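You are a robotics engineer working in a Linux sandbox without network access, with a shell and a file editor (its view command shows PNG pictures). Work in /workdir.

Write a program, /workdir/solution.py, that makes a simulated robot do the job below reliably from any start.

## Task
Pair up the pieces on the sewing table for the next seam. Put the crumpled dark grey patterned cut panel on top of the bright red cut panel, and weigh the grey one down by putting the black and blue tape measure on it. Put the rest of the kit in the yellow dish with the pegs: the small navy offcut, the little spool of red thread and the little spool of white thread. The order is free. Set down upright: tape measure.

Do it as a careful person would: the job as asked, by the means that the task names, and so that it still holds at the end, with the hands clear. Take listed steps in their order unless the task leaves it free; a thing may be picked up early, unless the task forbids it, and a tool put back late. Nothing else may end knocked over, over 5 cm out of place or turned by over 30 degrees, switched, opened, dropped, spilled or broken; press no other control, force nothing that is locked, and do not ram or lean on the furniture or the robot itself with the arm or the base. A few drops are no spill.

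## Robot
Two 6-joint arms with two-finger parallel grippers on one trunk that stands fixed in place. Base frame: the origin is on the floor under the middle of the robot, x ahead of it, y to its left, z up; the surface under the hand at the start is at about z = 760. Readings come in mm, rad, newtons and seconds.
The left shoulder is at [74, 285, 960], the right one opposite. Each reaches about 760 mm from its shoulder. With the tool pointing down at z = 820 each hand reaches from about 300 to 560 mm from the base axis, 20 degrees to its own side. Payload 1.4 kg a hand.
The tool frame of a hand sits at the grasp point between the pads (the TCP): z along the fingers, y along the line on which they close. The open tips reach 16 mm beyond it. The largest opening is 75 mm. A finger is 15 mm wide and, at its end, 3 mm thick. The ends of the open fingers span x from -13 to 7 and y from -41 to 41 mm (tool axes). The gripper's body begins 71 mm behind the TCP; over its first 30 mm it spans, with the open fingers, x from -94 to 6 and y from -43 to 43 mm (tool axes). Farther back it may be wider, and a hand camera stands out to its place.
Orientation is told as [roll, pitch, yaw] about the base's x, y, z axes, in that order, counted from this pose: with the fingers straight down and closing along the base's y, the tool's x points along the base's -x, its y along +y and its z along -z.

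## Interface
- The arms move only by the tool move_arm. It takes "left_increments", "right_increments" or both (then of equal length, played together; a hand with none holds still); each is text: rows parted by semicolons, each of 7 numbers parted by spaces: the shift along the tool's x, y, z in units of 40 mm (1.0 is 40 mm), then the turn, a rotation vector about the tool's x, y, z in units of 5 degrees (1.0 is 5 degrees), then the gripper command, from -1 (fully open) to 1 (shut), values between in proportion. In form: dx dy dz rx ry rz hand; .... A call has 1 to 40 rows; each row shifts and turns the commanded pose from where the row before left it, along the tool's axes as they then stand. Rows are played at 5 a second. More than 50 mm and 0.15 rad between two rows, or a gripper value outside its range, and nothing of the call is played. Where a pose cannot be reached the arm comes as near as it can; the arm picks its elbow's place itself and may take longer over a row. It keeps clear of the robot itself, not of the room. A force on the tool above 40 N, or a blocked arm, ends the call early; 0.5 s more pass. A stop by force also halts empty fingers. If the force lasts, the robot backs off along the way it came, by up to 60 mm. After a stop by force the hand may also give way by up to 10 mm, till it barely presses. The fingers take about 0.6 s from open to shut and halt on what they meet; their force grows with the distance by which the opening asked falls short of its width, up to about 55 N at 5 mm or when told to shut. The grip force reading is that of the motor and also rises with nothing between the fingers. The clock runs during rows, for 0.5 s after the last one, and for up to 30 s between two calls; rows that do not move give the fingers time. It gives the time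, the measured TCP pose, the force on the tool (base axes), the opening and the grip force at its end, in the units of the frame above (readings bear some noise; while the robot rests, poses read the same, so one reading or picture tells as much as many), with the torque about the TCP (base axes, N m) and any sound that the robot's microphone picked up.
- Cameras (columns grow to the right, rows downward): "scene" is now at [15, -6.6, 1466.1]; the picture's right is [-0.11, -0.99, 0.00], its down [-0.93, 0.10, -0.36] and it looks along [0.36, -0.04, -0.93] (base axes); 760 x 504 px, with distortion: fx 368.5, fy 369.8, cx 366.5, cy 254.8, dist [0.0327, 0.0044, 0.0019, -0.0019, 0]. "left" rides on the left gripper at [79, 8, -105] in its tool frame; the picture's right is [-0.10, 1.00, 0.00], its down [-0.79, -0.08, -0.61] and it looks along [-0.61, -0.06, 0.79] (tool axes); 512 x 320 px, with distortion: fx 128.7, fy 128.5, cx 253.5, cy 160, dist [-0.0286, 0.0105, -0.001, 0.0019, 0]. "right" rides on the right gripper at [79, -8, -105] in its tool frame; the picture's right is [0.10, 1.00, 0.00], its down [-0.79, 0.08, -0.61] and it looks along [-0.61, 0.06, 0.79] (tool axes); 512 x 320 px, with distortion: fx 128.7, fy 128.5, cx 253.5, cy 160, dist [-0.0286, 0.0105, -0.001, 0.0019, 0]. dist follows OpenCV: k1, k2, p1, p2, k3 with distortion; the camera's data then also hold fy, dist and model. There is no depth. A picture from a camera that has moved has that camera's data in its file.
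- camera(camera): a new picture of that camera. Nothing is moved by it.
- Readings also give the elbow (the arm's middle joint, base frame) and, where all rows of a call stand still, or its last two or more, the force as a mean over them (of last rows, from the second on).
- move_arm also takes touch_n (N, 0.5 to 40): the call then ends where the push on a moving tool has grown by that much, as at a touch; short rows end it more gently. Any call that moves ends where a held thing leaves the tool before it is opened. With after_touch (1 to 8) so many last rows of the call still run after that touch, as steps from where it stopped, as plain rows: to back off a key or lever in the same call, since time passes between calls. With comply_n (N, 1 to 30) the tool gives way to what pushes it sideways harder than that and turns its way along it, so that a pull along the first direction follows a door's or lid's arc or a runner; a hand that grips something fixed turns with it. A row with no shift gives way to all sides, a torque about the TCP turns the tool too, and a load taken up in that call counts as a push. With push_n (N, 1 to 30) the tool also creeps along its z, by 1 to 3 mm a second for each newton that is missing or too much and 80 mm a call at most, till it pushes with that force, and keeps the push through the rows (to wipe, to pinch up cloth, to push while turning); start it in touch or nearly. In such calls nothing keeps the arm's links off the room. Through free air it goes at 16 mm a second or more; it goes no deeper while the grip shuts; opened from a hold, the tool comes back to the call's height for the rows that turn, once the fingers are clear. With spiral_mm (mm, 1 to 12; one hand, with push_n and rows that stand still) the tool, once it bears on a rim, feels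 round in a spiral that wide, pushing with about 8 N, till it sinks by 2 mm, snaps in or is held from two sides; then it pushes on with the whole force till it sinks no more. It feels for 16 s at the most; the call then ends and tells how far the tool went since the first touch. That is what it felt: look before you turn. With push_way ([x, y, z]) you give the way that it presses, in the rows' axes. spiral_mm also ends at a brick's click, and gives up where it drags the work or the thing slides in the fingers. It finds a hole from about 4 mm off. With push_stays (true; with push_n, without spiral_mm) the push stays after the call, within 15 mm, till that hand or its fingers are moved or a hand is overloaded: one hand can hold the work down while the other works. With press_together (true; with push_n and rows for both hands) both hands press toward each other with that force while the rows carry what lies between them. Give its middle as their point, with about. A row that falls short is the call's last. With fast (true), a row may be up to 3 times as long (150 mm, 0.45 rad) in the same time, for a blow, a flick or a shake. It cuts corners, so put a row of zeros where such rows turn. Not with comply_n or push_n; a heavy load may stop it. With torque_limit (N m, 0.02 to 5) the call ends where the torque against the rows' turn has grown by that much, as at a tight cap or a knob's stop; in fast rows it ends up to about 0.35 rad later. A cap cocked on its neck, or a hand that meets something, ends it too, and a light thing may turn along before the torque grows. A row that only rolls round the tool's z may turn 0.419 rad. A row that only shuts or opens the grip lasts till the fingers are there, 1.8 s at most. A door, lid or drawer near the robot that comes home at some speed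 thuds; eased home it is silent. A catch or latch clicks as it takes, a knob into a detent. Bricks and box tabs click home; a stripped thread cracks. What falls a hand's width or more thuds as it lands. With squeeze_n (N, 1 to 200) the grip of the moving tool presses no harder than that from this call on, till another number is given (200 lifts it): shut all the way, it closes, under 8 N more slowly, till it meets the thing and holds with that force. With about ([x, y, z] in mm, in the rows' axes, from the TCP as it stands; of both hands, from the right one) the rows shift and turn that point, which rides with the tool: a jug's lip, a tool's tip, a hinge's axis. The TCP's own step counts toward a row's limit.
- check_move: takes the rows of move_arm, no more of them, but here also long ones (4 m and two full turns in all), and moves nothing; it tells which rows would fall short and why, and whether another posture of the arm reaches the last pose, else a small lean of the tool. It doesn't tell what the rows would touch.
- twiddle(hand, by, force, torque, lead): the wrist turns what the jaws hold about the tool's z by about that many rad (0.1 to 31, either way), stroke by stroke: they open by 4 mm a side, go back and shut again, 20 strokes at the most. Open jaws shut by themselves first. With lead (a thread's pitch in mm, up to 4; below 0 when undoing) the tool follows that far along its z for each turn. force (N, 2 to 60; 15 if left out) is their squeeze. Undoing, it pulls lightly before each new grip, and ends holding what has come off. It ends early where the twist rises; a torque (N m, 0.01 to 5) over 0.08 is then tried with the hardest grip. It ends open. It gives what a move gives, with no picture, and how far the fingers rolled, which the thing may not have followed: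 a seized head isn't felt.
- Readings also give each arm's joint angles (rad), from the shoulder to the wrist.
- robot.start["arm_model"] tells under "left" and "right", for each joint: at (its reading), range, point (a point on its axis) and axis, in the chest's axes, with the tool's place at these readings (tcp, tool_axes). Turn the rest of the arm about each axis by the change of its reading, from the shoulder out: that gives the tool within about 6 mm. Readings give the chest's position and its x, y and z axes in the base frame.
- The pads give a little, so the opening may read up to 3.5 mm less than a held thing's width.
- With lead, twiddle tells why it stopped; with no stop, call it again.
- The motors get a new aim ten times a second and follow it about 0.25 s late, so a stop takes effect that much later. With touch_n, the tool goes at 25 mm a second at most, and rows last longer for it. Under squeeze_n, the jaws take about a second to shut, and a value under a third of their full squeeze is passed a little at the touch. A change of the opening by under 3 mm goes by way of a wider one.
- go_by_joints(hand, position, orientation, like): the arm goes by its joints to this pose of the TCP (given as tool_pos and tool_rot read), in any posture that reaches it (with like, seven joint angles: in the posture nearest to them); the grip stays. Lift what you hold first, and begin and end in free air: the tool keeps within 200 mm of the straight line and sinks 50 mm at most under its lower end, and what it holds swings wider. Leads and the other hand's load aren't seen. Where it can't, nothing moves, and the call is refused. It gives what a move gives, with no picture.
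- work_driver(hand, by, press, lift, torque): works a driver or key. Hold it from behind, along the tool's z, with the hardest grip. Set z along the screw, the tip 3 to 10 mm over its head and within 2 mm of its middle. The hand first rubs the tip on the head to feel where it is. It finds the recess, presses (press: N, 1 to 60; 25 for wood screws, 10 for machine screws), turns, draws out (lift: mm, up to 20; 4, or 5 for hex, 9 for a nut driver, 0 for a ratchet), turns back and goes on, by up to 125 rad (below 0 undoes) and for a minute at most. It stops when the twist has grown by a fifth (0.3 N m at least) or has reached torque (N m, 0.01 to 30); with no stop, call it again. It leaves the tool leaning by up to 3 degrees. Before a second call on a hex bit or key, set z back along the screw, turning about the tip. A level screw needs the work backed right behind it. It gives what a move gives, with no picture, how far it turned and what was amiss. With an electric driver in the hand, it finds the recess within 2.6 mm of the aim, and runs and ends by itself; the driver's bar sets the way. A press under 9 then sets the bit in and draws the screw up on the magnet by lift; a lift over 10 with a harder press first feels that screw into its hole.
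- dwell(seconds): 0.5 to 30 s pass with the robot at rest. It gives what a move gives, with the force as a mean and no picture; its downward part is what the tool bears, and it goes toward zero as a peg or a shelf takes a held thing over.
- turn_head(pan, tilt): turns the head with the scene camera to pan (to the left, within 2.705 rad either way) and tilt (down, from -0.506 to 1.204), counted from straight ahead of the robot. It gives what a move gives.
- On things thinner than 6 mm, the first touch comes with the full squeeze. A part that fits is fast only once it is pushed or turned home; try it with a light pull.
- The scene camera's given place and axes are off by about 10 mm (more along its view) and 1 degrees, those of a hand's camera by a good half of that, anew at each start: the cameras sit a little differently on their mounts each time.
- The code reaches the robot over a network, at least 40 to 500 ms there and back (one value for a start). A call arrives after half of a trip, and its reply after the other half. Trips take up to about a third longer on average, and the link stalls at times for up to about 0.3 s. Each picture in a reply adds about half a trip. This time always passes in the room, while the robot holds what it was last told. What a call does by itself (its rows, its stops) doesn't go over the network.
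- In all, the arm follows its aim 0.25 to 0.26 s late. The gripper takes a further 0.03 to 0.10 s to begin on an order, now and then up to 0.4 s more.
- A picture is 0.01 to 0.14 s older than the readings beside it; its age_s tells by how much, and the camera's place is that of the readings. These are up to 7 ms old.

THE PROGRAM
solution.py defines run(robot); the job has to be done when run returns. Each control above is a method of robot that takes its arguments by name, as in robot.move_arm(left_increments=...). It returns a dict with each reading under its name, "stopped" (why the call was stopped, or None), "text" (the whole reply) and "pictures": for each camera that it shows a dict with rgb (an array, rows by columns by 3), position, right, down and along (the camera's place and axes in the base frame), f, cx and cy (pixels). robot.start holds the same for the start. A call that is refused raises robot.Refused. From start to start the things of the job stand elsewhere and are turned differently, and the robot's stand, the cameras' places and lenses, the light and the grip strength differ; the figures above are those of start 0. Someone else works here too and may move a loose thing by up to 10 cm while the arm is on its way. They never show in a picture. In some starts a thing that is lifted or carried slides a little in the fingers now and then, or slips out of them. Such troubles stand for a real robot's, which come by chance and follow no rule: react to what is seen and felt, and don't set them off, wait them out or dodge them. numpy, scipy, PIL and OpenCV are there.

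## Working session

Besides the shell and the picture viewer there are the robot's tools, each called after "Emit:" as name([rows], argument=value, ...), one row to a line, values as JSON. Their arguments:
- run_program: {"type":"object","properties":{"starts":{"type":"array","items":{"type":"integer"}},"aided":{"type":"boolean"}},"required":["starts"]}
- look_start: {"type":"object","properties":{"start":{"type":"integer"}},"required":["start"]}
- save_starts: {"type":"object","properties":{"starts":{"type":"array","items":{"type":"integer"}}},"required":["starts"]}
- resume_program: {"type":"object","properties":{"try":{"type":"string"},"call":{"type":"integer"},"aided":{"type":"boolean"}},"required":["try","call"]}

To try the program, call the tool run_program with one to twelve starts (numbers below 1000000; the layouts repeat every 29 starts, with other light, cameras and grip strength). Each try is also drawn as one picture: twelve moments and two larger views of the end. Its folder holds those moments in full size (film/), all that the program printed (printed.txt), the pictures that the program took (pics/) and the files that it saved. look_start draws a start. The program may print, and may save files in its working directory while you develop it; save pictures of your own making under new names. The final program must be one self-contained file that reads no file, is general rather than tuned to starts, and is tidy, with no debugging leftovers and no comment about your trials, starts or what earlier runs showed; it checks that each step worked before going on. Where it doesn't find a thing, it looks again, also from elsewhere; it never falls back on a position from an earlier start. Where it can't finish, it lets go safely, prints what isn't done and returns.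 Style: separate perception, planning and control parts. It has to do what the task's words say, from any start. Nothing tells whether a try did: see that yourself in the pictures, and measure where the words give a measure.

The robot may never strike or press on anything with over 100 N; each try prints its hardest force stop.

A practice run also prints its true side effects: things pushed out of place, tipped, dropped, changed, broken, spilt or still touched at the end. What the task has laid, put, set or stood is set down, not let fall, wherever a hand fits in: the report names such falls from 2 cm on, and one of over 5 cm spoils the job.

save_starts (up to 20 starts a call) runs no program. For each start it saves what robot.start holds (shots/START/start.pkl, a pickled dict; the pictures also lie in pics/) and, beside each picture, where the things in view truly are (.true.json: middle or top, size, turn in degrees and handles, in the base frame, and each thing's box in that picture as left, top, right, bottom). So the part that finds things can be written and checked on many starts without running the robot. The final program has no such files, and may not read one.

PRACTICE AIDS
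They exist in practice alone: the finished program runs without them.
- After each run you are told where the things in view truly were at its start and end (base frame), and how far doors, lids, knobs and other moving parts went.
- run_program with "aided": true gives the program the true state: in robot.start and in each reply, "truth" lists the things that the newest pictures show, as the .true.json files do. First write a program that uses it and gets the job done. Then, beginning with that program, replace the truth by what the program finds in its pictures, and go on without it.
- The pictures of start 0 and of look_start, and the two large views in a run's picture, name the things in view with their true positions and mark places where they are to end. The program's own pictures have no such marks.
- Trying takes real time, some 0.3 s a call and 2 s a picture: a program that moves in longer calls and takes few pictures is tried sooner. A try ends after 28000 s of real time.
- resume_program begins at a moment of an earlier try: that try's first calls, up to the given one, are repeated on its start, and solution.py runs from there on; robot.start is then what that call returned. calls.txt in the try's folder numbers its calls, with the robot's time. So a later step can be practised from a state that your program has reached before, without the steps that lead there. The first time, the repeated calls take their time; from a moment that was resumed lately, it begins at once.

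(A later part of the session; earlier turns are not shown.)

```bash
cd /workdir; cat src/e_job.py
```

```text
# ======================================================================================
# The job
# ======================================================================================


class Scout:
    """Takes the pictures and keeps the table's state up to date."""

    HEAD_POSES = ((0.0, 1.05), (-0.4, 1.15), (0.45, 1.15))
    SAME_PLACE = 38.0    # the most by which the head's and a hand's camera disagree

    def __init__(self, link, arms):
        self.link, self.arms = link, arms
        self.table = None
        self.correction = np.zeros(3)
        self.head = None
        self.first_views = {hand: (Picture(link.readings["pictures"][hand]), arm.pose)
                            for hand, arm in arms.items()}
        self.camera_shifts = {}

    def clear_view(self):
        """Parks both arms; the first time, each hand's camera also finds its own place."""
        for hand, arm in self.arms.items():
            arm.park(self.table and Space(arm.kinematics, self.table))
            if hand not in self.camera_shifts:
                views = [self.first_views[hand], (Picture(self.link.picture(hand)), arm.pose)]
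                self.camera_shifts[hand] = camera_shift(views)

    def overview(self, head):
        if head != self.head:
            self.link.turn_head(*head)
            self.head = head
        return Picture(self.link.picture("scene"), self.correction)

    def close_up(self, arm):
        return Picture(self.link.picture(arm.hand), tool_axes(arm.pose) @ self.camera_shifts[arm.hand])

    def survey(self):
        """Looks over the whole table, and again from elsewhere for whatever doesn't show."""
        self.clear_view()
        seen = set()
        for head in self.HEAD_POSES:
            picture = self.overview(head)
            seam = self.table.seam if self.table else find_seam(picture)
            if seam is None:
                continue
            self.table = self.table or Table(seam, {})
            for name, thing in find_all(picture, self.table).items():
                if name not in seen:
                    seen.add(name)
                    self.note(thing)
            if not self.missing(seen):
                break
        if not self.table:
            raise StepFailed("the sewing table is not in view")
        for name in self.missing(seen):
            self.search(name)
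        return self.table

    def missing(self, seen):
        """What was not seen, but for cloth that lies under what belongs on it."""
        covered = {name for name, sign in ((RED, GREY), (GREY, TAPE), (OFFCUT, OFFCUT))
                   if is_in_place(sign, self.table)}
        return sorted({*GOALS, *GOALS.values()} - seen - covered)

    def note(self, thing):
        """What lies in the dish goes with it. A better view that still holds is kept."""
        things = self.table.things
        known = things.get(thing.name)
        for name in GOALS:
            if GOALS[name] == thing.name == DISH and is_in_place(name, self.table):
                things[name] = things[name].moved(thing.centre - known.centre)
        if thing.seen_close or not (known and self.still_holds(known, thing)):
            things[thing.name] = thing

    def still_holds(self, known, seen):
        """Whether the head shows just a part of a known cloth, or the tape measure where a hand saw it."""
        if seen.name in CLOTHS:
            return len(seen.cover) < 0.9 * len(known.cover) and (known.margin(seen.cover) > -15).mean() > 0.8
        apart = np.linalg.norm((seen.centre - known.centre)[:2])
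        return seen.name == TAPE and known.seen_close and apart < (12 if seen.upright == known.upright else 55)

    def inspect(self, name, point, last):
        """Looks for a thing round a point with a hand's camera."""
        view = plan_look([arm.kinematics for arm in self.arms.values()], self.table, point)
        if view is None:
            return None
        arm = self.arms[view[0]]
        arm.opening = FULL_OPENING
        arm.travel(Space(arm.kinematics, self.table), view[1])
        thing = find_close(self.close_up(arm), self.table, name, point, 200, last)
        if thing:
            self.note(thing)
        self.clear_view()
        return thing

    def search(self, name):
        """Tries a thing's last place, and then the whole board, from close up."""
        things, seam = self.table.things, self.table.seam
        last = things.pop(name, None)
        if last and self.inspect(name, last.centre, last):
            return
        goal = things.get(GOALS.get(name))
        board = [seam.normal * (seam.offset - 130) + along * np.cross(UP, seam.normal)
                 for along in range(-500, 501, 250)]
        for point in ([goal.centre] if goal else []) + board:
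            if self.inspect(name, point, None):
                return

    def sight(self, arm, name):
        """Finds a thing from the hand over it, as far round its last place as it may have been moved."""
        known = self.table.things[name]
        radius = 135 + (known.size[0] / 2 if name in CLOTHS else 0)
        thing = find_close(self.close_up(arm), self.table, name, known.centre, radius, known)
        if thing is None:
            raise StepFailed(f"the {name} does not show from the {arm.hand} hand")
        shift = (thing.centre - known.centre) * [1, 1, 0]
        turn = wrap(thing.yaw - known.yaw, 180) if name == TAPE else 0
        if np.linalg.norm(shift) < self.SAME_PLACE and abs(turn) < 25 and thing.upright == known.upright:
            thing.yaw -= 0.5 * turn
            if not known.seen_close and name != GREY and np.allclose(thing.size, known.size, rtol=0.15):
                self.recalibrate(shift)
        self.note(thing)

    def recalibrate(self, shift):
        """Brings the head camera's places toward those that the hands' cameras give."""
        step = shift * (0.5 if self.correction.any() else 1.0)
        self.correction += step
        self.table.correct(step)


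class Transfer:
    """One hand brings one thing to its goal."""

    def __init__(self, scout, arm, name, plan):
        self.scout, self.arm, self.name, self.plan = scout, arm, name, plan
        self.table, self.grip = scout.table, GRIPS[name]
        self.load = None

    def space(self, *ignored):
        return Space(self.arm.kinematics, self.table, ignored)

    @property
    def thing(self):
        return self.table.things[self.name]

    def replan(self, held=False):
        plan = plan_move(self.arm.kinematics, self.name, self.table, self.plan.stop, self.plan, held)
        if plan is None:
            raise StepFailed(f"the {self.arm.hand} arm has no safe way to move the {self.name}")
        self.plan = plan

    def check_hold(self):
        if not self.arm.holds(self.grip):
            raise StepFailed(f"the {self.name} is not between the fingers")

    def carry_out(self):
        """A thing that was taken and not set down by touch has to be found anew."""
        try:
            self.home_in()
            self.take()
            if self.name == GREY:
                self.drape()
            else:
                self.carry()
                self.lower(self.plan.release)
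            self.let_go()
        except StepFailed:
            self.give_up()
            raise
        finally:
            if self.load is not None:
                del self.table.things[self.name]

    def home_in(self):
        """Comes down over the thing in two stages; at each it looks and corrects till it is in line."""
        self.arm.opening = self.grip.taking
        rise = HOVER
        for _ in range(7):
            aim = self.plan.grasp
            self.arm.travel(self.space(), backed_off(aim, rise))
            self.scout.sight(self.arm, self.name)
            if self.name == TAPE and is_in_place(TAPE, self.table):
                raise StepFailed(f"from close up, the {TAPE} shows in its place")
            self.replan()
            off = np.linalg.norm(self.plan.grasp - aim)
            if rise == CARRY and off < (20 if self.name in CLOTHS else 12):
                return
            rise = CARRY if off < 30 else HOVER
        raise StepFailed(f"the {self.name} does not stay in one place")

    def take(self):
        arm, grasp = self.arm, self.plan.grasp
        arm.move(backed_off(grasp, CARRY - 5), speed=75)
        if self.name in CLOTHS:
            arm.settle(shifted(grasp, 10 * UP))
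            arm.touch_down(grasp[2] - 14, step=5, press=4)
            arm.move(shifted(arm.command, -8 * UP))
        else:
            if not self.thing.upright:
                arm.settle(backed_off(grasp, 35))
            arm.settle(grasp)
        self.note_seat(seat_of(self.thing, arm.pose))
        arm.grip(0, squeeze_n=self.grip.squeeze)
        self.check_hold()

    def note_seat(self, seat):
        self.plan.seat, self.load = seat, load_points(self.thing, seat)

    def drape(self):
        space = self.space(*CLOTHS)
        hanging, *laying = drape_path(self.plan.release)
        self.arm.move(*plan_pull(space, self.plan.grasp), speed=90)
        self.arm.travel(space, hanging, self.load)
        self.check_hold()
        self.arm.move(*laying, speed=75)

    def carry(self):
        """Brings the thing over its goal, low over the table."""
        self.arm.move(backed_off(self.plan.grasp, CARRY), speed=75)
        if self.name == TAPE and not self.thing.toppled:
            self.carry_tape()
        elif GOALS[self.name] == DISH and not self.plan.stop:
            self.carry_to_dish()
        else:
            self.approach()

    def approach(self, share=1.0):
        """The tape measure comes in over the folds of the panels, which it would push along."""
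        self.check_hold()
        release = self.plan.release
        over_panels = self.name == TAPE and not self.plan.stop
        above = shifted(release, 74 * UP) if over_panels else backed_off(release, 32)
        self.arm.travel(self.space(self.name, OFFCUT), above, self.load, share)
        self.check_hold()

    def carry_tape(self):
        """Watches how the tape measure sits in the fingers; one that slides at once is taken anew."""
        if self.tape_slide() > 15:
            raise StepFailed(f"the {TAPE} slid in the fingers")
        for share in (0.4, 1.0):
            self.replan(held=True)
            self.approach(share)
            slide = self.tape_slide()
            if slide > 6:
                self.arm.move(shifted(self.arm.command, slide * UP), speed=75)
        self.replan(held=True)
        self.approach()

    def tape_slide(self):
        """How far the tape measure has sunk in the fingers since the last look."""
        self.check_hold()
        seat, before = find_held_tape(self.scout.close_up(self.arm), self.arm.pose), self.plan.seat[2]
        if seat is not None:
            self.note_seat(seat)
        return before - self.plan.seat[2]

    def carry_to_dish(self):
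        """Looks at the dish from over it, and follows it if it was moved."""
        for _ in range(3):
            self.approach()
            before = self.table.things[DISH].centre
            self.scout.sight(self.arm, DISH)
            self.replan(held=True)
            if np.linalg.norm(self.table.things[DISH].centre - before) < 25:
                return self.approach()
        raise StepFailed("the dish does not stay in one place")

    def lower(self, pose):
        """Lowers the held thing until it bears on what is under it; the tape measure flattens the folds."""
        arm = self.arm
        if self.name in CLOTHS:
            return arm.settle(pose)
        rise, step, press = (30, 6, 9) if self.name == TAPE else (10, 4, 5)
        arm.settle(shifted(pose, rise * UP), level=True)
        arm.touch_down(pose[2] - 22, step, press)
        self.check_hold()
        centre = arm.pose[:3] + self.plan.seat @ level_axes(pose[3])
        dish = self.table.things.get(DISH)
        floor = PEG_TOPS if dish and dish.margin(centre) > 0 else 0.0
        self.table.things[self.name] = replace(self.plan.stop or self.thing, centre=centre, floor=floor,
                                               seen_close=False)
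        self.load = None

    def let_go(self):
        self.arm.grip(max(self.grip.leaving, min(self.arm.width + 15, FULL_OPENING)))
        self.arm.withdraw(HOVER)

    def give_up(self):
        """Sets down what the hand still holds, and draws the hand clear."""
        arm = self.arm
        if arm.opening == 0 and arm.width > self.grip.widths[0]:
            try:
                if np.linalg.norm((arm.pose - self.plan.grasp)[:3]) > 15:
                    self.lower(self.go_back())
            finally:
                self.let_go()
        else:
            arm.withdraw(max(TABLE_Z + 115 - arm.command[2], 10))
            arm.grip(self.grip.taking)

    def go_back(self):
        """Carries the thing back if there is a way; gives the pose at which to set it down."""
        grasp = self.plan.grasp
        sunk = 10 if self.name in CLOTHS else seat_of(self.thing, grasp)[2] - self.plan.seat[2]
        place = shifted(grasp, sunk * UP)
        try:
            self.arm.travel(self.space(self.name), backed_off(place, 32), self.load)
        except StepFailed:
            place = shifted(self.arm.command, (place - self.arm.command)[2] * UP)
        return place


class Job:
    TRIES = 8

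    def __init__(self, robot):
        link = Link(robot)
        self.arms = {hand: Arm(link, hand) for hand in SIDE}
        self.scout = Scout(link, self.arms)
        self.tries = dict.fromkeys(GOALS, 0)
        self.undone = list(GOALS)

    def next_transfer(self, table):
        """The first step that is still to do and can be done now."""
        for name in self.undone:
            waiting = {TAPE: overlap(table) < 0.5, GREY: TAPE not in self.undone}.get(name)
            if waiting or self.tries[name] >= self.TRIES or not {name, GOALS[name]} <= table.things.keys():
                continue
            arms = [arm.kinematics for arm in self.arms.values()]
            plan = best_plan(arms, name, table) or (name not in CLOTHS and plan_detour(arms, name, table))
            if plan:
                self.tries[name] += 1
                return Transfer(self.scout, self.arms[plan.hand], name, plan)
        return None

    def carry_out(self):
        """Looks, does one step, and looks again, until a look shows nothing more that it can do."""
        failed_looks = 0
        while failed_looks < 3:
            try:
                failed_looks += 1
                table = self.scout.survey()
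                failed_looks = 0
                self.undone = [name for name in GOALS if not is_in_place(name, table)]
                transfer = self.next_transfer(table)
                if transfer is None:
                    break
                transfer.carry_out()
            except StepFailed as failure:
                print(f"Looking again: {failure}")
        for name in self.undone:
            print(f"Not done: the {name} is not {'in' if GOALS[name] == DISH else 'on'} the {GOALS[name]}.")


def run(robot):
    Job(robot).carry_out()
```

```bash
cd /workdir; cat src/c_plan.py
```

```text
# ======================================================================================
# Planning
# ======================================================================================

MACHINE_FRONT = 85.0     # free depth behind the seam, at any height
CLUTTER_FRONT = 45.0     # free depth behind the seam, close to the table
CLUTTER_HEIGHT = 50.0
OWN_SPACE = 395.0        # the radius that a folded arm sweeps
SHOULDER_RADIUS = 95.0
HOVER = 80.0             # the rise over a grasp from which the hand takes its first look
CARRY = 50.0             # the rise of its second look, at which things are also carried
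PULL = 165.0             # the rise at which a pinched panel hangs free
CLASH = 100.0            # the risk from which a pose counts as touching something
RIGHTING = 80.0          # the turn after which a toppled tape measure comes down on its foot
DRAPE_LEAD = 44.0        # how far ahead of the fingers the middle of a draped panel comes to lie
DRAPE_SIZE = (170.0, 65.0)


@dataclass(frozen=True)
class Grip:
    """How a thing is held: the openings to take and to leave it, the squeeze, its widths when held."""
    taking: float
    leaving: float
    squeeze: float
    widths: tuple


GRIPS = {GREY: Grip(42, 42, 200, (0.8, 14)), OFFCUT: Grip(42, 35, 200, (0.8, 14)),
         TAPE: Grip(75, 60, 200, (22, 74.5)), **dict.fromkeys(THREADS, Grip(60, 42, 25, (21, 47)))}


class Kinematics:
    """Closed-form inverse kinematics of one arm, with the sizes from the robot's own model."""

    JOINT_MARGIN = 0.07
    LEAST_BEND = 0.36

    def __init__(self, start, hand):
        model = start["arm_model"][hand]
        point = np.array(model["point"]) + start["chest position"]
        axis, angle = np.array(model["axis"]), np.array(model["at"])
        wrist = point[5] + axis[5] * ((point[4] - point[5]) @ axis[5])
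        upper, fore = point[3] - point[1], point[4] - point[3]
        self.hand = hand
        self.base = np.array([*point[0, :2], point[1, 2]])
        self.shoulder = np.linalg.norm(point[1] - self.base)
        self.upper, self.fore = np.linalg.norm(upper), np.linalg.norm(fore)
        self.neck = np.linalg.norm(wrist - point[4])
        self.wrist = (wrist - model["tcp"] - start["chest position"]) @ np.array(model["tool_axes"])
        self.straight_elbow = angle[3] - np.arccos(unit(upper) @ unit(fore))
        self.limits = np.array(model["range"])[[0, 1, 3, 4, 5, 6]]

    def azimuth(self, position):
        return bearing(position[..., :3] - self.base)

    def solve(self, poses):
        """Whether each pose is reached, and points on the wrist, whose motor juts out ahead."""
        axes = tool_axes(poses)
        wrist = poses[..., :3] + axes @ self.wrist
        azimuth = self.azimuth(wrist)
        out, across = heading(azimuth), heading(azimuth + 90)
        sideways = (axes[..., 2] * across).sum(-1)
        neck = unit(axes[..., 2] - sideways[..., None] * across)
        ahead = np.cross(neck, across)
        knuckle = wrist - self.neck * neck
        radius = ((knuckle - self.base) * out).sum(-1) - self.shoulder
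        height = knuckle[..., 2] - self.base[2]
        cosine = (radius**2 + height**2 - self.upper**2 - self.fore**2) / (2 * self.upper * self.fore)
        bend = np.arccos(np.clip(cosine, -1, 1))
        lift = np.arctan2(radius, height) - np.arctan2(
            self.fore * np.sin(bend), self.upper + self.fore * np.cos(bend))
        elbow = bend + self.straight_elbow
        pitch = np.pi - np.arctan2((neck * out).sum(-1), -neck[..., 2]) - lift - elbow
        spin = np.arctan2(-(axes[..., 1] * ahead).sum(-1), -(axes[..., 0] * ahead).sum(-1))
        side = SIDE[self.hand]
        joints = np.stack([-side * np.radians(azimuth), lift, elbow, pitch,
                           np.pi / 2 + side * np.arcsin(sideways), side * spin], -1)
        slack = np.minimum(joints - self.limits[:, 0], self.limits[:, 1] - joints).min(-1)
        reached = (slack > self.JOINT_MARGIN) & (bend > self.LEAST_BEND)
        outline = [wrist + reach * ahead + 33 * way
                   for reach in (50, 100) for way in (neck, -neck, across, -across)]
        return reached, np.stack(outline + [knuckle + 45 * ahead], -2)

    def folded(self, azimuth, radius=240.0):
        """A pose high over the table and close to the arm's base."""
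        position = self.base + radius * heading(azimuth)
        return np.array([*position[:2], TABLE_Z + 215, azimuth, 0, 0])

    @property
    def parked(self):
        return self.folded(80.0 * SIDE[self.hand])


def finger_points(opening):
    return np.array([[x, side * (opening / 2 + thickness), z]
                     for z, back, full in ((16, -13, 3), (0, -25, 7), (-20, -42, 11), (-45, -65, 16))
                     for x in np.linspace(7, back, 3) for side in (-1, 1) for thickness in (0, full)])


def body_points(opening):
    """Points on the gripper's body and on its camera."""
    half = max(45, opening / 2 + 21)
    body = itertools.product((6, -27, -60, -94), np.linspace(-half, half, 5), (-71, -101))
    motor = itertools.product((-9, -79), (-30, 30), (-135, -170, -200))
    camera = itertools.product((72, 102), (-22, 0, 22), (-100, -130))
    return np.array([*body, *motor, *camera, (35, 0, -130), (10, 0, -145)])


def backed_off(poses, rise):
    """Poses raised by rise, half way between straight up and back along the fingers."""
    way = UP - tool_axes(poses)[..., 2]
    return shifted(poses, rise * way / way[..., 2:])


def line(start, end, step=25.0, turn=6.0):
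    """Poses evenly spaced from start (left out) to end."""
    change = end - start
    count = max(1, np.linalg.norm(change[:3]) / step, np.abs(change[3:]).sum() / turn)
    return start + np.linspace(0, 1, int(np.ceil(count)) + 1)[1:, None] * change


class Space:
    """What an arm has to keep clear of: the robot, the machine and the things that aren't ignored."""

    def __init__(self, arm, table, ignored=()):
        self.arm, self.seam = arm, table.seam
        self.things = [thing for name, thing in table.things.items() if name not in ignored]

    def risk(self, poses, opening, load=None):
        """Zero for roomy poses, growing as gaps get narrow, infinite for those out of reach."""
        reached, wrist = self.arm.solve(poses)
        fingers = placed(finger_points(opening), poses)
        if load is not None:
            fingers = np.concatenate([fingers, poses[..., None, :3] + load], -2)
        body = placed(body_points(opening), poses)
        whole = np.concatenate([fingers, body, wrist], -2)
        from_base = np.linalg.norm((whole - self.arm.base)[..., :2], axis=-1)
        depth = np.where(from_base > OWN_SPACE, self.seam.depth(whole), -np.inf)
        gaps = [(MOUNT.distance(whole), 8, 25), (from_base - SHOULDER_RADIUS, 0, 25),
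                (body[..., 2] - TABLE_Z, 10, 30), (MACHINE_FRONT - depth, 0, 45),
                (np.maximum(CLUTTER_FRONT - depth, whole[..., 2] - TABLE_Z - CLUTTER_HEIGHT), -30, 15)]
        for thing in self.things:
            gaps += [(thing.distance(fingers), -2, 14), (thing.distance(body), 4, 25)]
        risk = np.where(reached, 0.0, np.inf)
        for gap, least, roomy in gaps:
            narrow = np.maximum(roomy - gap.min(-1), 0) / (roomy - least)
            risk = risk + np.where(narrow > 1, CLASH * narrow, 10 * narrow**2)
        return risk

    def cost(self, poses, opening, rise):
        """What speaks against coming down to each pose: risk, little reach to spare, a twisted wrist."""
        cost = np.full(len(poses), np.inf)
        reached = self.arm.solve(poses)[0]
        if not reached.any():
            return cost
        poses = poses[reached]
        azimuth = self.arm.azimuth(poses)
        risk = np.max([self.risk(backed_off(poses, h), opening) for h in np.linspace(0, rise, 4)], 0)
        for spare, h in itertools.product((10, 25), (0, rise)):
            risk += 2.0 * ~self.arm.solve(shifted(backed_off(poses, h), spare * heading(azimuth)))[0]
        twist = np.abs(poses[:, 3] - azimuth) / 60 + np.abs(poses[:, 4] - 12) / 15 + np.abs(poses[:, 5]) / 4
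        cost[reached] = np.where(risk < CLASH, risk + twist, np.inf)
        return cost

    def route(self, start, goal, opening, load=None):
        """The waypoints of a short and roomy way to goal, low if there is a load; or None."""
        first, last = self.arm.azimuth(start), self.arm.azimuth(goal)
        stops = 2 + int(abs(last - first) // 30)
        middle = (start + goal) / 2
        across = unit(np.cross(UP, (goal - start)[:3]))
        ways = [[]] + [[shifted(start, rise * UP), shifted(middle, rise * UP + aside * across),
                        shifted(goal, rise * UP)]
                       for rise in (0, 20, 40, 70) for aside in (-100, -50, 0, 50, 100)]
        for late in (0.1, 0.25, 0.4, 0.55):
            low, high = start + late * (goal - start), start + (late + 0.15) * (goal - start)
            low[2], high[2] = start[2], goal[2]
            ways.append([low, high])
        for radius, a, b in itertools.product((240, 300), (0, 1), (0, 1)):
            ways.append([self.arm.folded(azimuth, radius)
                         for azimuth in np.linspace(first, last, stops)[a:stops - b]])
        allowed = max(CLASH, *(self.risk(np.array([start, goal]), opening, load) + 20))
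        best, best_cost = None, np.inf
        for way in ways:
            corners = [start, *way, goal]
            poses = np.concatenate([line(a, b, 15) for a, b in zip(corners, corners[1:])])
            risk = self.risk(poses, opening, load)
            height = 0 if load is None else poses[:, 2].max() + poses[:, 2].mean()
            cost = risk.sum() + 0.2 * len(poses) + 0.1 * height
            if risk.max() < allowed and cost < best_cost:
                best, best_cost = corners[1:], cost
        return best


def load_points(thing, seat):
    """Points round the foot of a held thing, from the TCP, with room for sag and sway."""
    if thing.name in CLOTHS:
        return ring(30, -32, range(0, 360, 45))
    foot = seat[2] - max(thing.size[1:]) / 2 - 5
    return np.concatenate([ring(thing.size[0] / 2 + margin, foot, range(0, 360, 20)) for margin in (-12, 8)])


def unwound(arm, poses):
    """The poses with their yaws brought within half a turn of the arm's own way."""
    azimuth = arm.azimuth(poses)
    return np.column_stack([poses[:, :3], azimuth + wrap(poses[:, 3] - azimuth), poses[:, 4:]])


def pose_grid(arm, spots, yaws, leans, rolls=(0,)):
    """All poses at the spots with these angles, and the index of the spot of each."""
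    rows = np.array([[index, *spot, *angles] for (index, spot), angles
                     in itertools.product(enumerate(spots), itertools.product(yaws, leans, rolls))], float)
    return unwound(arm, rows[:, 1:]), rows[:, 0].astype(int)


def at_height(points, height):
    return points * [1, 1, 0] + (TABLE_Z + height) * UP


# ---- Ways to take hold of each kind of thing: poses, and a cost for each ----

LEANS = range(0, 56, 5)
TAPE_LEANS = range(-20, 51, 5)
ANY_YAW = range(0, 360, 15)


def panel_grasps(arm, panel, table):
    """Pinches on the panel's middle line, near an end; or, if it lies on the board, near its edge."""
    if table.seam.depth(panel.centre) < -OVERHANG:
        return stray_panel_grasps(arm, panel, table)
    options = []
    for yaw in (panel.yaw, panel.yaw + 180):
        along = panel.cover @ heading(yaw)
        inset = min(33, panel.size[0] / 2)
        spot = panel.cover[np.argsort(np.abs(along - np.percentile(along, 1) - inset))[:300]].mean(0)
        poses, _ = pose_grid(arm, [at_height(spot, TIP_REACH)], yaw + np.arange(-90, 91, 15), LEANS)
        on_red = table.things[RED].margin(spot) > -15
        options.append((poses, np.abs(wrap(poses[:, 3] - yaw)) / 5 + (np.inf if on_red else 0)))
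    return [np.concatenate(part) for part in zip(*options)]


def stray_panel_grasps(arm, panel, table):
    """Pinches with nothing but the board under the panel: the fingers would catch other cloth too."""
    spots = panel.centre + 10 * lattice(9, 9, 0)
    spots = at_height(spots[panel.margin(spots) > 6], TIP_REACH)
    poses, _ = pose_grid(arm, spots, ANY_YAW[::2], (10, 25))
    tips = placed(np.array([(0, side * GRIPS[GREY].taking / 2, TIP_REACH) for side in (-1, 1)]), poses)
    room = np.minimum(-table.things[RED].margin(tips), -table.seam.depth(tips) - OVERHANG).min(-1)
    cost = 25 * ramp(room, 35, 12) + 15 * ramp(panel.margin(tips).min(-1), 15, -5)
    lifts = arm.solve(shifted(poses, PULL * UP))[0]
    return poses, np.where((room > 12) & lifts, cost, np.inf)


def offcut_grasps(arm, offcut, table):
    spots = offcut.centre + 18 * lattice(1, 1, 0) @ level_axes(offcut.yaw)
    off_centre = np.linalg.norm(spots - offcut.centre, axis=1)
    poses, index = pose_grid(arm, at_height(spots, TIP_REACH), offcut.yaw + np.array(ANY_YAW), LEANS[::2])
    spot_cost = off_centre * (0.3 + 2 * (offcut.margin(spots) < 8))
    return poses, spot_cost[index] + np.abs(wrap(poses[:, 3] - offcut.yaw, 90)) / 15 + poses[:, 4] / 10


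def tape_grasps(arm, tape, table):
    """Across its flat sides; one that lies is taken by its rim, lengthwise a little toward its round top."""
    if tape.toppled:
        poses, _ = pose_grid(arm, [tape.centre + 3 * UP], tape.yaw + np.arange(0, 360, 90), range(-45, 51, 5))
        lengthwise = np.abs(wrap(poses[:, 3:4] - tape.yaw, 180)) / 90
        return shifted(poses, -6 * lengthwise * heading(tape.yaw + 90)), np.zeros(len(poses))
    yaws = [tape.yaw + half + skew for half in (0, 180) for skew in (-12, 0, 12)]
    spots = [tape.centre + along * heading(tape.yaw) for along in (0, -12, 12)]
    poses, index = pose_grid(arm, spots, yaws, TAPE_LEANS, (-20, -10, 0, 10, 20))
    return poses, np.abs(wrap(poses[:, 3] - tape.yaw, 180)) / 4 + 8 * (index > 0)


def spool_grasps(arm, spool, table):
    """The hand aims short, the more the more it leans, so that its fingers cross the spool's middle."""
    if not spool.upright:
        yaws = [spool.yaw + half + skew for half in (0, 180) for skew in (-20, 0, 20, 90)]
        poses, _ = pose_grid(arm, [spool.centre + 6 * UP], yaws, LEANS, (-12, 0, 12))
        skew = np.abs(wrap(poses[:, 3] - spool.yaw, 180))
        return shifted(poses, -4 * heading(poses[:, 3])), np.minimum(skew / 6, 5)
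    yaws = arm.azimuth(spool.centre) + np.arange(-120, 121, 10)
    poses, index = pose_grid(arm, [spool.centre + 6 * UP] * 3, yaws, LEANS[2:])
    short = 3 + 0.1 * poses[:, 4] + 4 * index
    return shifted(poses, -short[:, None] * heading(poses[:, 3])), 6.0 * index


# ---- Ways to set each kind of thing down ----


def drape_path(release):
    """From where the panel hangs free, down and backward to where it is let go."""
    ahead = heading(release[..., 3])
    return [shifted(release, forward * ahead + rise * UP) for forward, rise in ((70, 150), (62, 75), (0, 0))]


def panel_releases(arm, panel, table):
    """Drapes that leave the panel over the middle of the red one."""
    red = table.things[RED]
    middles = [red.centre + (x, y, 0) for x in (-30, -15, 0, 15, 30) for y in (-20, 0, 20)]
    poses, _ = pose_grid(arm, at_height(np.array(middles), 35), ANY_YAW, (5, 15, 25))
    shares = np.array(list(itertools.product(np.linspace(-0.45, 0.45, 7), (-0.4, 0, 0.4), [0])))
    draped = poses[:, None, :3] + shares * (*DRAPE_SIZE, 0) @ level_axes(poses[:, 3])
    outside = ramp(red.margin(draped), 5, -15).mean(-1)
    cost = 25 * outside + np.linalg.norm(poses[:, :2] - red.centre[:2], axis=1) / 8
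    poses[:, :3] -= DRAPE_LEAD * heading(poses[:, 3])
    space = Space(arm, table, CLOTHS)
    risk = np.max([space.risk(stage, 0) for stage in drape_path(poses)[:-1]], 0)
    return poses, cost + np.where(risk < CLASH, risk, np.inf)


def tape_releases(arm, tape, table):
    """Places with grey all round them and red under that."""
    grey, red = table.things[GREY], table.things[RED]
    spots = grey.centre + 8 * lattice(7, 4, 0) @ level_axes(grey.yaw)
    near = np.linalg.norm((spots[:, None] - grey.cover)[..., :2], axis=-1) < 38
    bare = 1 - near.sum(-1) / near.sum(-1).max()
    off_centre = np.linalg.norm(spots - grey.centre, axis=1)
    cost = 30 * bare + 15 * ramp(red.margin(spots), 25, -10) + off_centre / 8 + (off_centre / 9)**2
    best = np.argsort(cost)[[0, 1, 2, 4, 6, 9, 12, 16, 20, 25, 30, 40]]
    poses, index = pose_grid(arm, at_height(spots[best], TAPE_SIZE[2] / 2 + 4), ANY_YAW, TAPE_LEANS)
    return poses, cost[best][index]


def dish_spots(dish, offsets, height):
    return dish.centre + np.array(offsets) @ level_axes(dish.yaw)[:2] + (height - DISH_SIZE[2] / 2) * UP


def offcut_releases(arm, offcut, table):
    """Over the middle of the dish, with the fingers opening along it."""
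    dish = table.things[DISH]
    spots = dish_spots(dish, [(0, 0)], 39)
    poses, _ = pose_grid(arm, spots, dish.yaw + np.array(ANY_YAW), LEANS)
    return poses, np.abs(wrap(poses[:, 3] - dish.yaw - 90, 180)) / 15 + poses[:, 4] / 10


def spool_releases(arm, spool, table):
    """Over the gaps between the pegs, on the side away from the other spool, wherever that is."""
    dish = table.things[DISH]
    offsets = np.array(list(itertools.product((-23, -17, 0, 17, 23), (-12, 12))))
    spots = dish_spots(dish, offsets, PEG_TOPS + spool.size[2] / 2)
    cost = 3.0 * (np.abs(offsets[:, 0]) > 20)
    for name in THREADS.keys() & table.things.keys() - {spool.name}:
        gap = np.linalg.norm((spots - table.things[name].centre)[:, :2], axis=1)
        cost += 40 * ramp(gap, 48, 20) + (gap.max() - gap) / 8
    poses, index = pose_grid(arm, spots, dish.yaw + np.array(ANY_YAW), LEANS)
    return poses, cost[index] + (not spool.upright) * np.abs(wrap(poses[:, 3] - dish.yaw, 180)) / 30


WAYS = {GREY: (panel_grasps, panel_releases), TAPE: (tape_grasps, tape_releases),
        OFFCUT: (offcut_grasps, offcut_releases), **dict.fromkeys(THREADS, (spool_grasps, spool_releases))}


@dataclass
class Plan:
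    """One hand's poses to take and to leave a thing.

    seat is the thing's centre in the hand's level axes; stop is a place on the way, if it goes only there.
    """
    hand: str
    grasp: np.ndarray
    release: np.ndarray
    seat: np.ndarray
    cost: float
    stop: Thing = None


def seat_of(thing, pose):
    if thing.name in CLOTHS:
        return np.zeros(3)
    return level_axes(pose[3]) @ (thing.centre - pose[:3]) * [1, 0, 1]


def stop_releases(arm, grasps, thing, stop):
    """Where each grasp ends up at a stop; to stand a thing up, the hand leans on toward its foot."""
    poses = grasps + np.array([0, 0, 0, stop.yaw - thing.yaw, 0, 0])
    if not (thing.toppled and stop.upright):
        poses[:, :3] = stop.centre + thing.local(grasps[:, :3]) @ level_axes(stop.yaw)
        return unwound(arm, poses), np.zeros(len(poses))
    foot_ahead = heading(grasps[:, 3]) @ heading(thing.yaw + 90)
    poses[:, :3] = stop.centre + 6 * UP
    poses[:, 4] -= RIGHTING * foot_ahead
    return unwound(arm, poses), np.where(np.abs(foot_ahead) > 0.9, 0, np.inf)


def plan_move(arm, name, table, stop=None, like=None, held=False):
    """The best way for one arm to bring a thing to its goal, or to a stop on the way; or None.

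    A rigid thing is left at its goal at the lean at which it was taken. With like, an earlier plan,
    it keeps close to that; once the thing is held, to its very grasp.
    """
    thing, grip = table.things[name], GRIPS[name]
    if thing.toppled and not stop:
        return None
    find_grasps, find_releases = WAYS[name]
    space = Space(arm, table, (name, *CLOTHS))
    if held:
        grasps, grasp_costs = like.grasp[None], np.zeros(1)
    else:
        grasps, grasp_costs = find_grasps(arm, thing, table)
        grasp_costs = grasp_costs + space.cost(grasps, grip.taking, HOVER)
        grasps, grasp_costs = grasps[np.isfinite(grasp_costs)], grasp_costs[np.isfinite(grasp_costs)]
        if not len(grasps):
            return None
    seat = like.seat if held else seat_of(thing, grasps[grasp_costs.argmin()])
    if stop:
        releases, release_costs = stop_releases(arm, grasps, thing, stop)
        matching = np.eye(len(grasps), dtype=bool)
    else:
        releases, release_costs = find_releases(arm, thing, table)
        releases = shifted(releases, -seat @ level_axes(releases[:, 3]))
        matching = (grasps[:, 4:5] == releases[:, 4]) | (name in CLOTHS)
        wanted = matching.any(0)
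        releases, release_costs, matching = releases[wanted], release_costs[wanted], matching[:, wanted]
        space = Space(arm, table, (name, GOALS[name], *CLOTHS))
        if not len(releases):
            return None
    release_costs = release_costs + space.cost(releases, grip.leaving, HOVER)
    if like:
        grasp_costs += np.abs(grasps - like.grasp)[:, 3:].sum(1) / 4
        release_costs += np.abs(releases - like.release).sum(1) / 40
    costs = np.where(matching, grasp_costs[:, None] + release_costs, np.inf)
    i, j = np.unravel_index(costs.argmin(), costs.shape)
    plan = Plan(arm.hand, grasps[i], releases[j], seat, costs[i, j], stop)
    return plan if np.isfinite(plan.cost) else None


def best_plan(arms, name, table, stop=None):
    plans = [plan_move(arm, name, table, stop) for arm in arms]
    return min(filter(None, plans), key=lambda plan: plan.cost, default=None)


def free_spots(thing, table):
    """Places on the bare board, those between a thing and its goal first."""
    middle = at_height((thing.centre + table.things[GOALS[thing.name]].centre) / 2, 0)
    spots = middle + 50 * lattice(3, 6, 0) @ level_axes(bearing(table.seam.normal))
    room = np.min([other.distance(spots) for other in table.things.values() if other is not thing], 0)
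    on_board = np.abs(table.seam.depth(spots) + BOARD_DEPTH / 2) < BOARD_DEPTH / 2 - OVERHANG - 35
    if RED in table.things:
        on_board &= (spots - table.things[RED].centre) @ np.cross(table.seam.normal, UP) > 0
    return sorted(spots[on_board & (room > 50)], key=lambda spot: np.linalg.norm(spot - middle))


def plan_detour(arms, name, table, may_turn=True):
    """A move to a free place from which one of the hands can bring the thing on to its goal; or None.

    A toppled thing is stood up there, or first turned so that it can be stood up.
    """
    thing = table.things[name]
    shapes = [thing] * may_turn + [replace(thing, size=TAPE_SIZE, upright=True)] * thing.toppled
    stops = [replace(shape, centre=at_height(spot, shape.size[2] / 2), yaw=thing.yaw + turn)
             for shape in shapes for spot in free_spots(thing, table)[:4] for turn in range(-135, 181, 45)]

    def leads_on(stop):
        later = Table(table.seam, table.things | {name: stop})
        return plan_detour(arms, name, later, False) if stop.toppled else best_plan(arms, name, later)

    plans = filter(None, (best_plan(arms, name, table, stop) for stop in stops))
    for plan in sorted(plans, key=lambda plan: plan.cost + 20 * plan.stop.toppled):
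        if all(leads_on(replace(plan.stop, yaw=plan.stop.yaw + miss)) for miss in (-15, 15)):
            return plan
    return None


def plan_pull(space, grasp):
    """Up, back and a little to the left, which draws the panel out from under its neighbours."""
    back, left = -heading(grasp[3]), np.cross(UP, space.seam.normal)
    paths = [np.array([shifted(grasp, share * length * back + 10 * left + rise * UP)
                       for share, rise in ((0.3, 50), (0.9, 100), (1, PULL))]) for length in (85, 55, 25, 0)]
    return min(paths, key=lambda path: min(space.risk(path, 0).max(), 1000) // 10)


def plan_look(arms, table, point):
    """The arm, and the pose for it, that give a good view of a point; None if there is none."""
    options = []
    for arm in arms:
        spots = [at_height(point + ahead * heading(arm.azimuth(point)), 130) for ahead in (0, 60, -60, -120)]
        poses, index = pose_grid(arm, spots, ANY_YAW, (0, 15, 30, 45))
        costs = Space(arm, table).cost(poses, FULL_OPENING, 0) + 3 * index
        options.append((costs.min(), arm.hand, poses[costs.argmin()]))
    cost, hand, pose = min(options, key=lambda option: option[0])
    return (hand, pose) if np.isfinite(cost) else None


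def overlap(table):
    """The share of the grey panel that is seen to lie over the red one."""
    grey, red = table.things.get(GREY), table.things.get(RED)
    return (red.margin(grey.cover) > -8).mean() if grey and red else 0.0


def is_in_place(name, table):
    """Whether a thing is seen where the job wants it."""
    thing, goal = table.things.get(name), table.things.get(GOALS[name])
    if not (thing and goal):
        return False
    if name == GREY:
        return overlap(table) > 0.8
    if name == TAPE:
        return thing.upright and goal.margin(thing.centre) > 3
    if name == OFFCUT:
        return goal.margin(thing.centre) > 10 and (goal.margin(thing.cover) > -12).mean() > 0.85
    return goal.margin(thing.centre) > 0
```

```bash
cd /workdir; cat src/d_control.py; sed -n 200,245p src/b_perceive.py
```

```text
# ======================================================================================
# Control
# ======================================================================================


class StepFailed(Exception):
    """A step did not work out; the job looks again before it goes on."""


class Link:
    """The robot, with its latest readings."""

    def __init__(self, robot):
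        self.robot = robot
        self.readings = robot.start

    def call(self, control, **arguments):
        try:
            self.readings = control(**arguments)
        except self.robot.Refused as refusal:
            raise StepFailed(f"a move was refused: {refusal}") from refusal

    def move(self, rows, **options):
        """Plays rows of equal number, given for each hand."""
        texts = {f"{hand}_increments": "; ".join(" ".join(f"{v:.5f}" for v in row) for row in part)
                 for hand, part in rows.items()}
        self.call(self.robot.move_arm, **texts, **options)

    def move_by_joints(self, hand, pose):
        angles = Rotation.from_matrix(tool_axes(pose) @ FINGERS_DOWN).as_euler("xyz")
        self.call(self.robot.go_by_joints, hand=hand, position=pose[:3].tolist(), orientation=angles.tolist())

    def turn_head(self, pan, tilt):
        self.robot.turn_head(pan=pan, tilt=tilt)

    def picture(self, camera):
        return self.robot.camera(camera=camera)["pictures"][camera]


class Arm:
    """Moves one hand, and keeps track of the pose that it was last told."""

    MOST_ROWS = 40

    def __init__(self, link, hand):
        self.link, self.hand = link, hand
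        self.kinematics = Kinematics(link.readings, hand)
        self.command = self.pose
        self.opening = FULL_OPENING

    def reading(self, name):
        return np.array(self.link.readings[f"{self.hand}_{name}"])

    @property
    def pose(self):
        position = self.reading("tool_pos")
        axes = Rotation.from_euler("xyz", self.reading("tool_rot")).as_matrix() @ FINGERS_DOWN
        return pose_of(position, axes, self.kinematics.azimuth(position))

    @property
    def width(self):
        return float(self.reading("gripper_width"))

    def row(self, start, end):
        axes = tool_axes(start)
        turn = Rotation.from_matrix(axes.T @ tool_axes(end)).as_rotvec(degrees=True)
        return [*((end - start)[:3] @ axes / 40), *(turn / 5), 1 - 2 * self.opening / FULL_OPENING]

    def play(self, poses, **options):
        for first in range(0, len(poses), self.MOST_ROWS):
            part = [self.command, *poses[first:first + self.MOST_ROWS]]
            self.link.move({self.hand: [self.row(a, b) for a, b in zip(part, part[1:])]}, **options)
            reply = self.link.readings
            if reply["stopped"] or "short by" in reply["text"]:
                self.command = self.pose
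                raise StepFailed(reply["stopped"] or f"the {self.hand} arm fell short")
            self.command = np.array(part[-1], float)

    def path(self, waypoints, speed):
        """One pose for each row of a way through the waypoints at speed (mm a second)."""
        corners = [self.command, *waypoints]
        return np.concatenate([line(a, b, speed / 5, 7.5) for a, b in zip(corners, corners[1:])])

    def move(self, *waypoints, speed=150.0):
        self.play(self.path(waypoints, speed))

    def settle(self, target, level=False):
        """Goes to target and makes up for the lag of the soft joints; with level, not for that in height."""
        self.move(target, speed=75)
        for _ in range(2):
            miss = (target - self.pose)[:3] * [1, 1, not level]
            aim = shifted(self.command, 0.9 * miss)
            if not (2.5 < np.linalg.norm(miss) < 25 and self.kinematics.solve(aim)[0]):
                break
            self.move(aim, speed=75)

    def touch_down(self, lowest, step, press):
        """Lowers the hand in steps, till it stops following and its command lies press under it."""
        while self.pose[2] > lowest and self.pose[2] - self.command[2] < press + 12:
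            height = self.pose[2]
            self.move(shifted(self.command, -step * UP))
            if height - self.pose[2] < 0.4 * step and self.pose[2] - self.command[2] > press:
                break

    def grip(self, opening, **options):
        self.opening = opening
        self.play([self.command], **options)

    def holds(self, grip):
        return self.opening == 0 and grip.widths[0] < self.width < grip.widths[1]

    def travel(self, space, goal, load=None, share=1.0):
        """Goes through free air to goal, or a share of the way, round whatever stands there."""
        waypoints = space.route(self.command, goal, max(self.opening, self.width), load)
        if waypoints is None:
            raise StepFailed(f"the {self.hand} arm has no free way")
        poses = self.path(waypoints, 200 if load is None else 120)
        self.play(poses[:max(round(share * len(poses)), 1)])
        lag = np.abs(self.pose - self.command)
        if lag[:3].max() > 25 or lag[3:].max() > 6:
            self.command = self.pose
            raise StepFailed(f"the {self.hand} arm did not get there")

    def withdraw(self, rise):
        """Draws the hand back and up, as far as the arm's reach allows."""
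        for share in (1, 0.6, 0.3):
            goal = backed_off(self.command, share * rise)
            if self.kinematics.solve(goal)[0]:
                return self.move(goal, speed=75)

    def park(self, space=None):
        """Draws the hand in, high over the table, and swings it out of the head camera's view."""
        arm = self.kinematics
        if np.allclose(self.command, arm.parked):
            return
        waypoints = space and space.route(self.command, arm.parked, self.opening)
        swing = np.linspace(arm.azimuth(self.command), arm.parked[3], 5)
        try:
            self.move(*(waypoints or map(arm.folded, swing)), speed=200)
        except StepFailed:
            if not self.link.readings["stopped"]:
                self.link.move_by_joints(self.hand, arm.folded(arm.azimuth(self.command)))
                self.command = arm.folded(arm.azimuth(self.command))
            raise
def find_red_panel(picture, area):
    parts = sized(patches(picture, area, "red", 8, 14), 900)
    if sum(map(len, parts)) * CELL**2 < 2500:
        return None
    near = [part for part in parts if np.linalg.norm(part.mean(0) - parts[0].mean(0)) < 170]
    return cloth(RED, np.concatenate(near), 34)


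def find_grey_panel(picture, area):
    """Once it has been laid on the board, it stands in higher folds."""
    for points in sized(patches(picture, area, "grey", 8, 26), 1800, 25000):
        if picture.sample(points, "navy").mean() < 0.4:
            if area.seam.depth(points).mean() > -OVERHANG:
                return cloth(GREY, points, 26)
            view = picture.position - points
            return cloth(GREY, points + 14 * view / view[:, 2:], 56)
    return None


def find_offcut(picture, area, least=1000, narrowest=18, floor=0.0):
    """The largest patch that is evenly navy, as the tape measure's case is not."""
    for points in sized(patches(picture, area, "navy", floor + 3, narrowest), least, 8000):
        navy, blue = picture.sample(points, "navy", "blue")
        if navy.mean() > 0.88 and np.ptp(np.percentile(blue, (15, 85))) < 0.35:
            return cloth(OFFCUT, points, 6)
    return None


# ---- Rigid things: a model of their looks, tried at many places ----


def best_fit(picture, likeness, places, step, turn=0.0):
    """The centre and yaw with the best likeness, and that likeness: the most promising places, refined.

    From close up, the apparent size also tells how far along the line of sight the thing is.
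    """
    if not len(places):
        return None, None, -np.inf

    def shifted_place(place, shifts):
        centres = place[:3] + shifts[:, :3] * [1, 1, 0]
        return centres + shifts[:, 2:3] * unit(picture.position - centres), place[3] + shifts[:, 3]

    def refined(place):
        def score(shifts):
            return likeness(*shifted_place(place, shifts)) - (shifts[:, 2] / 90)**2
```

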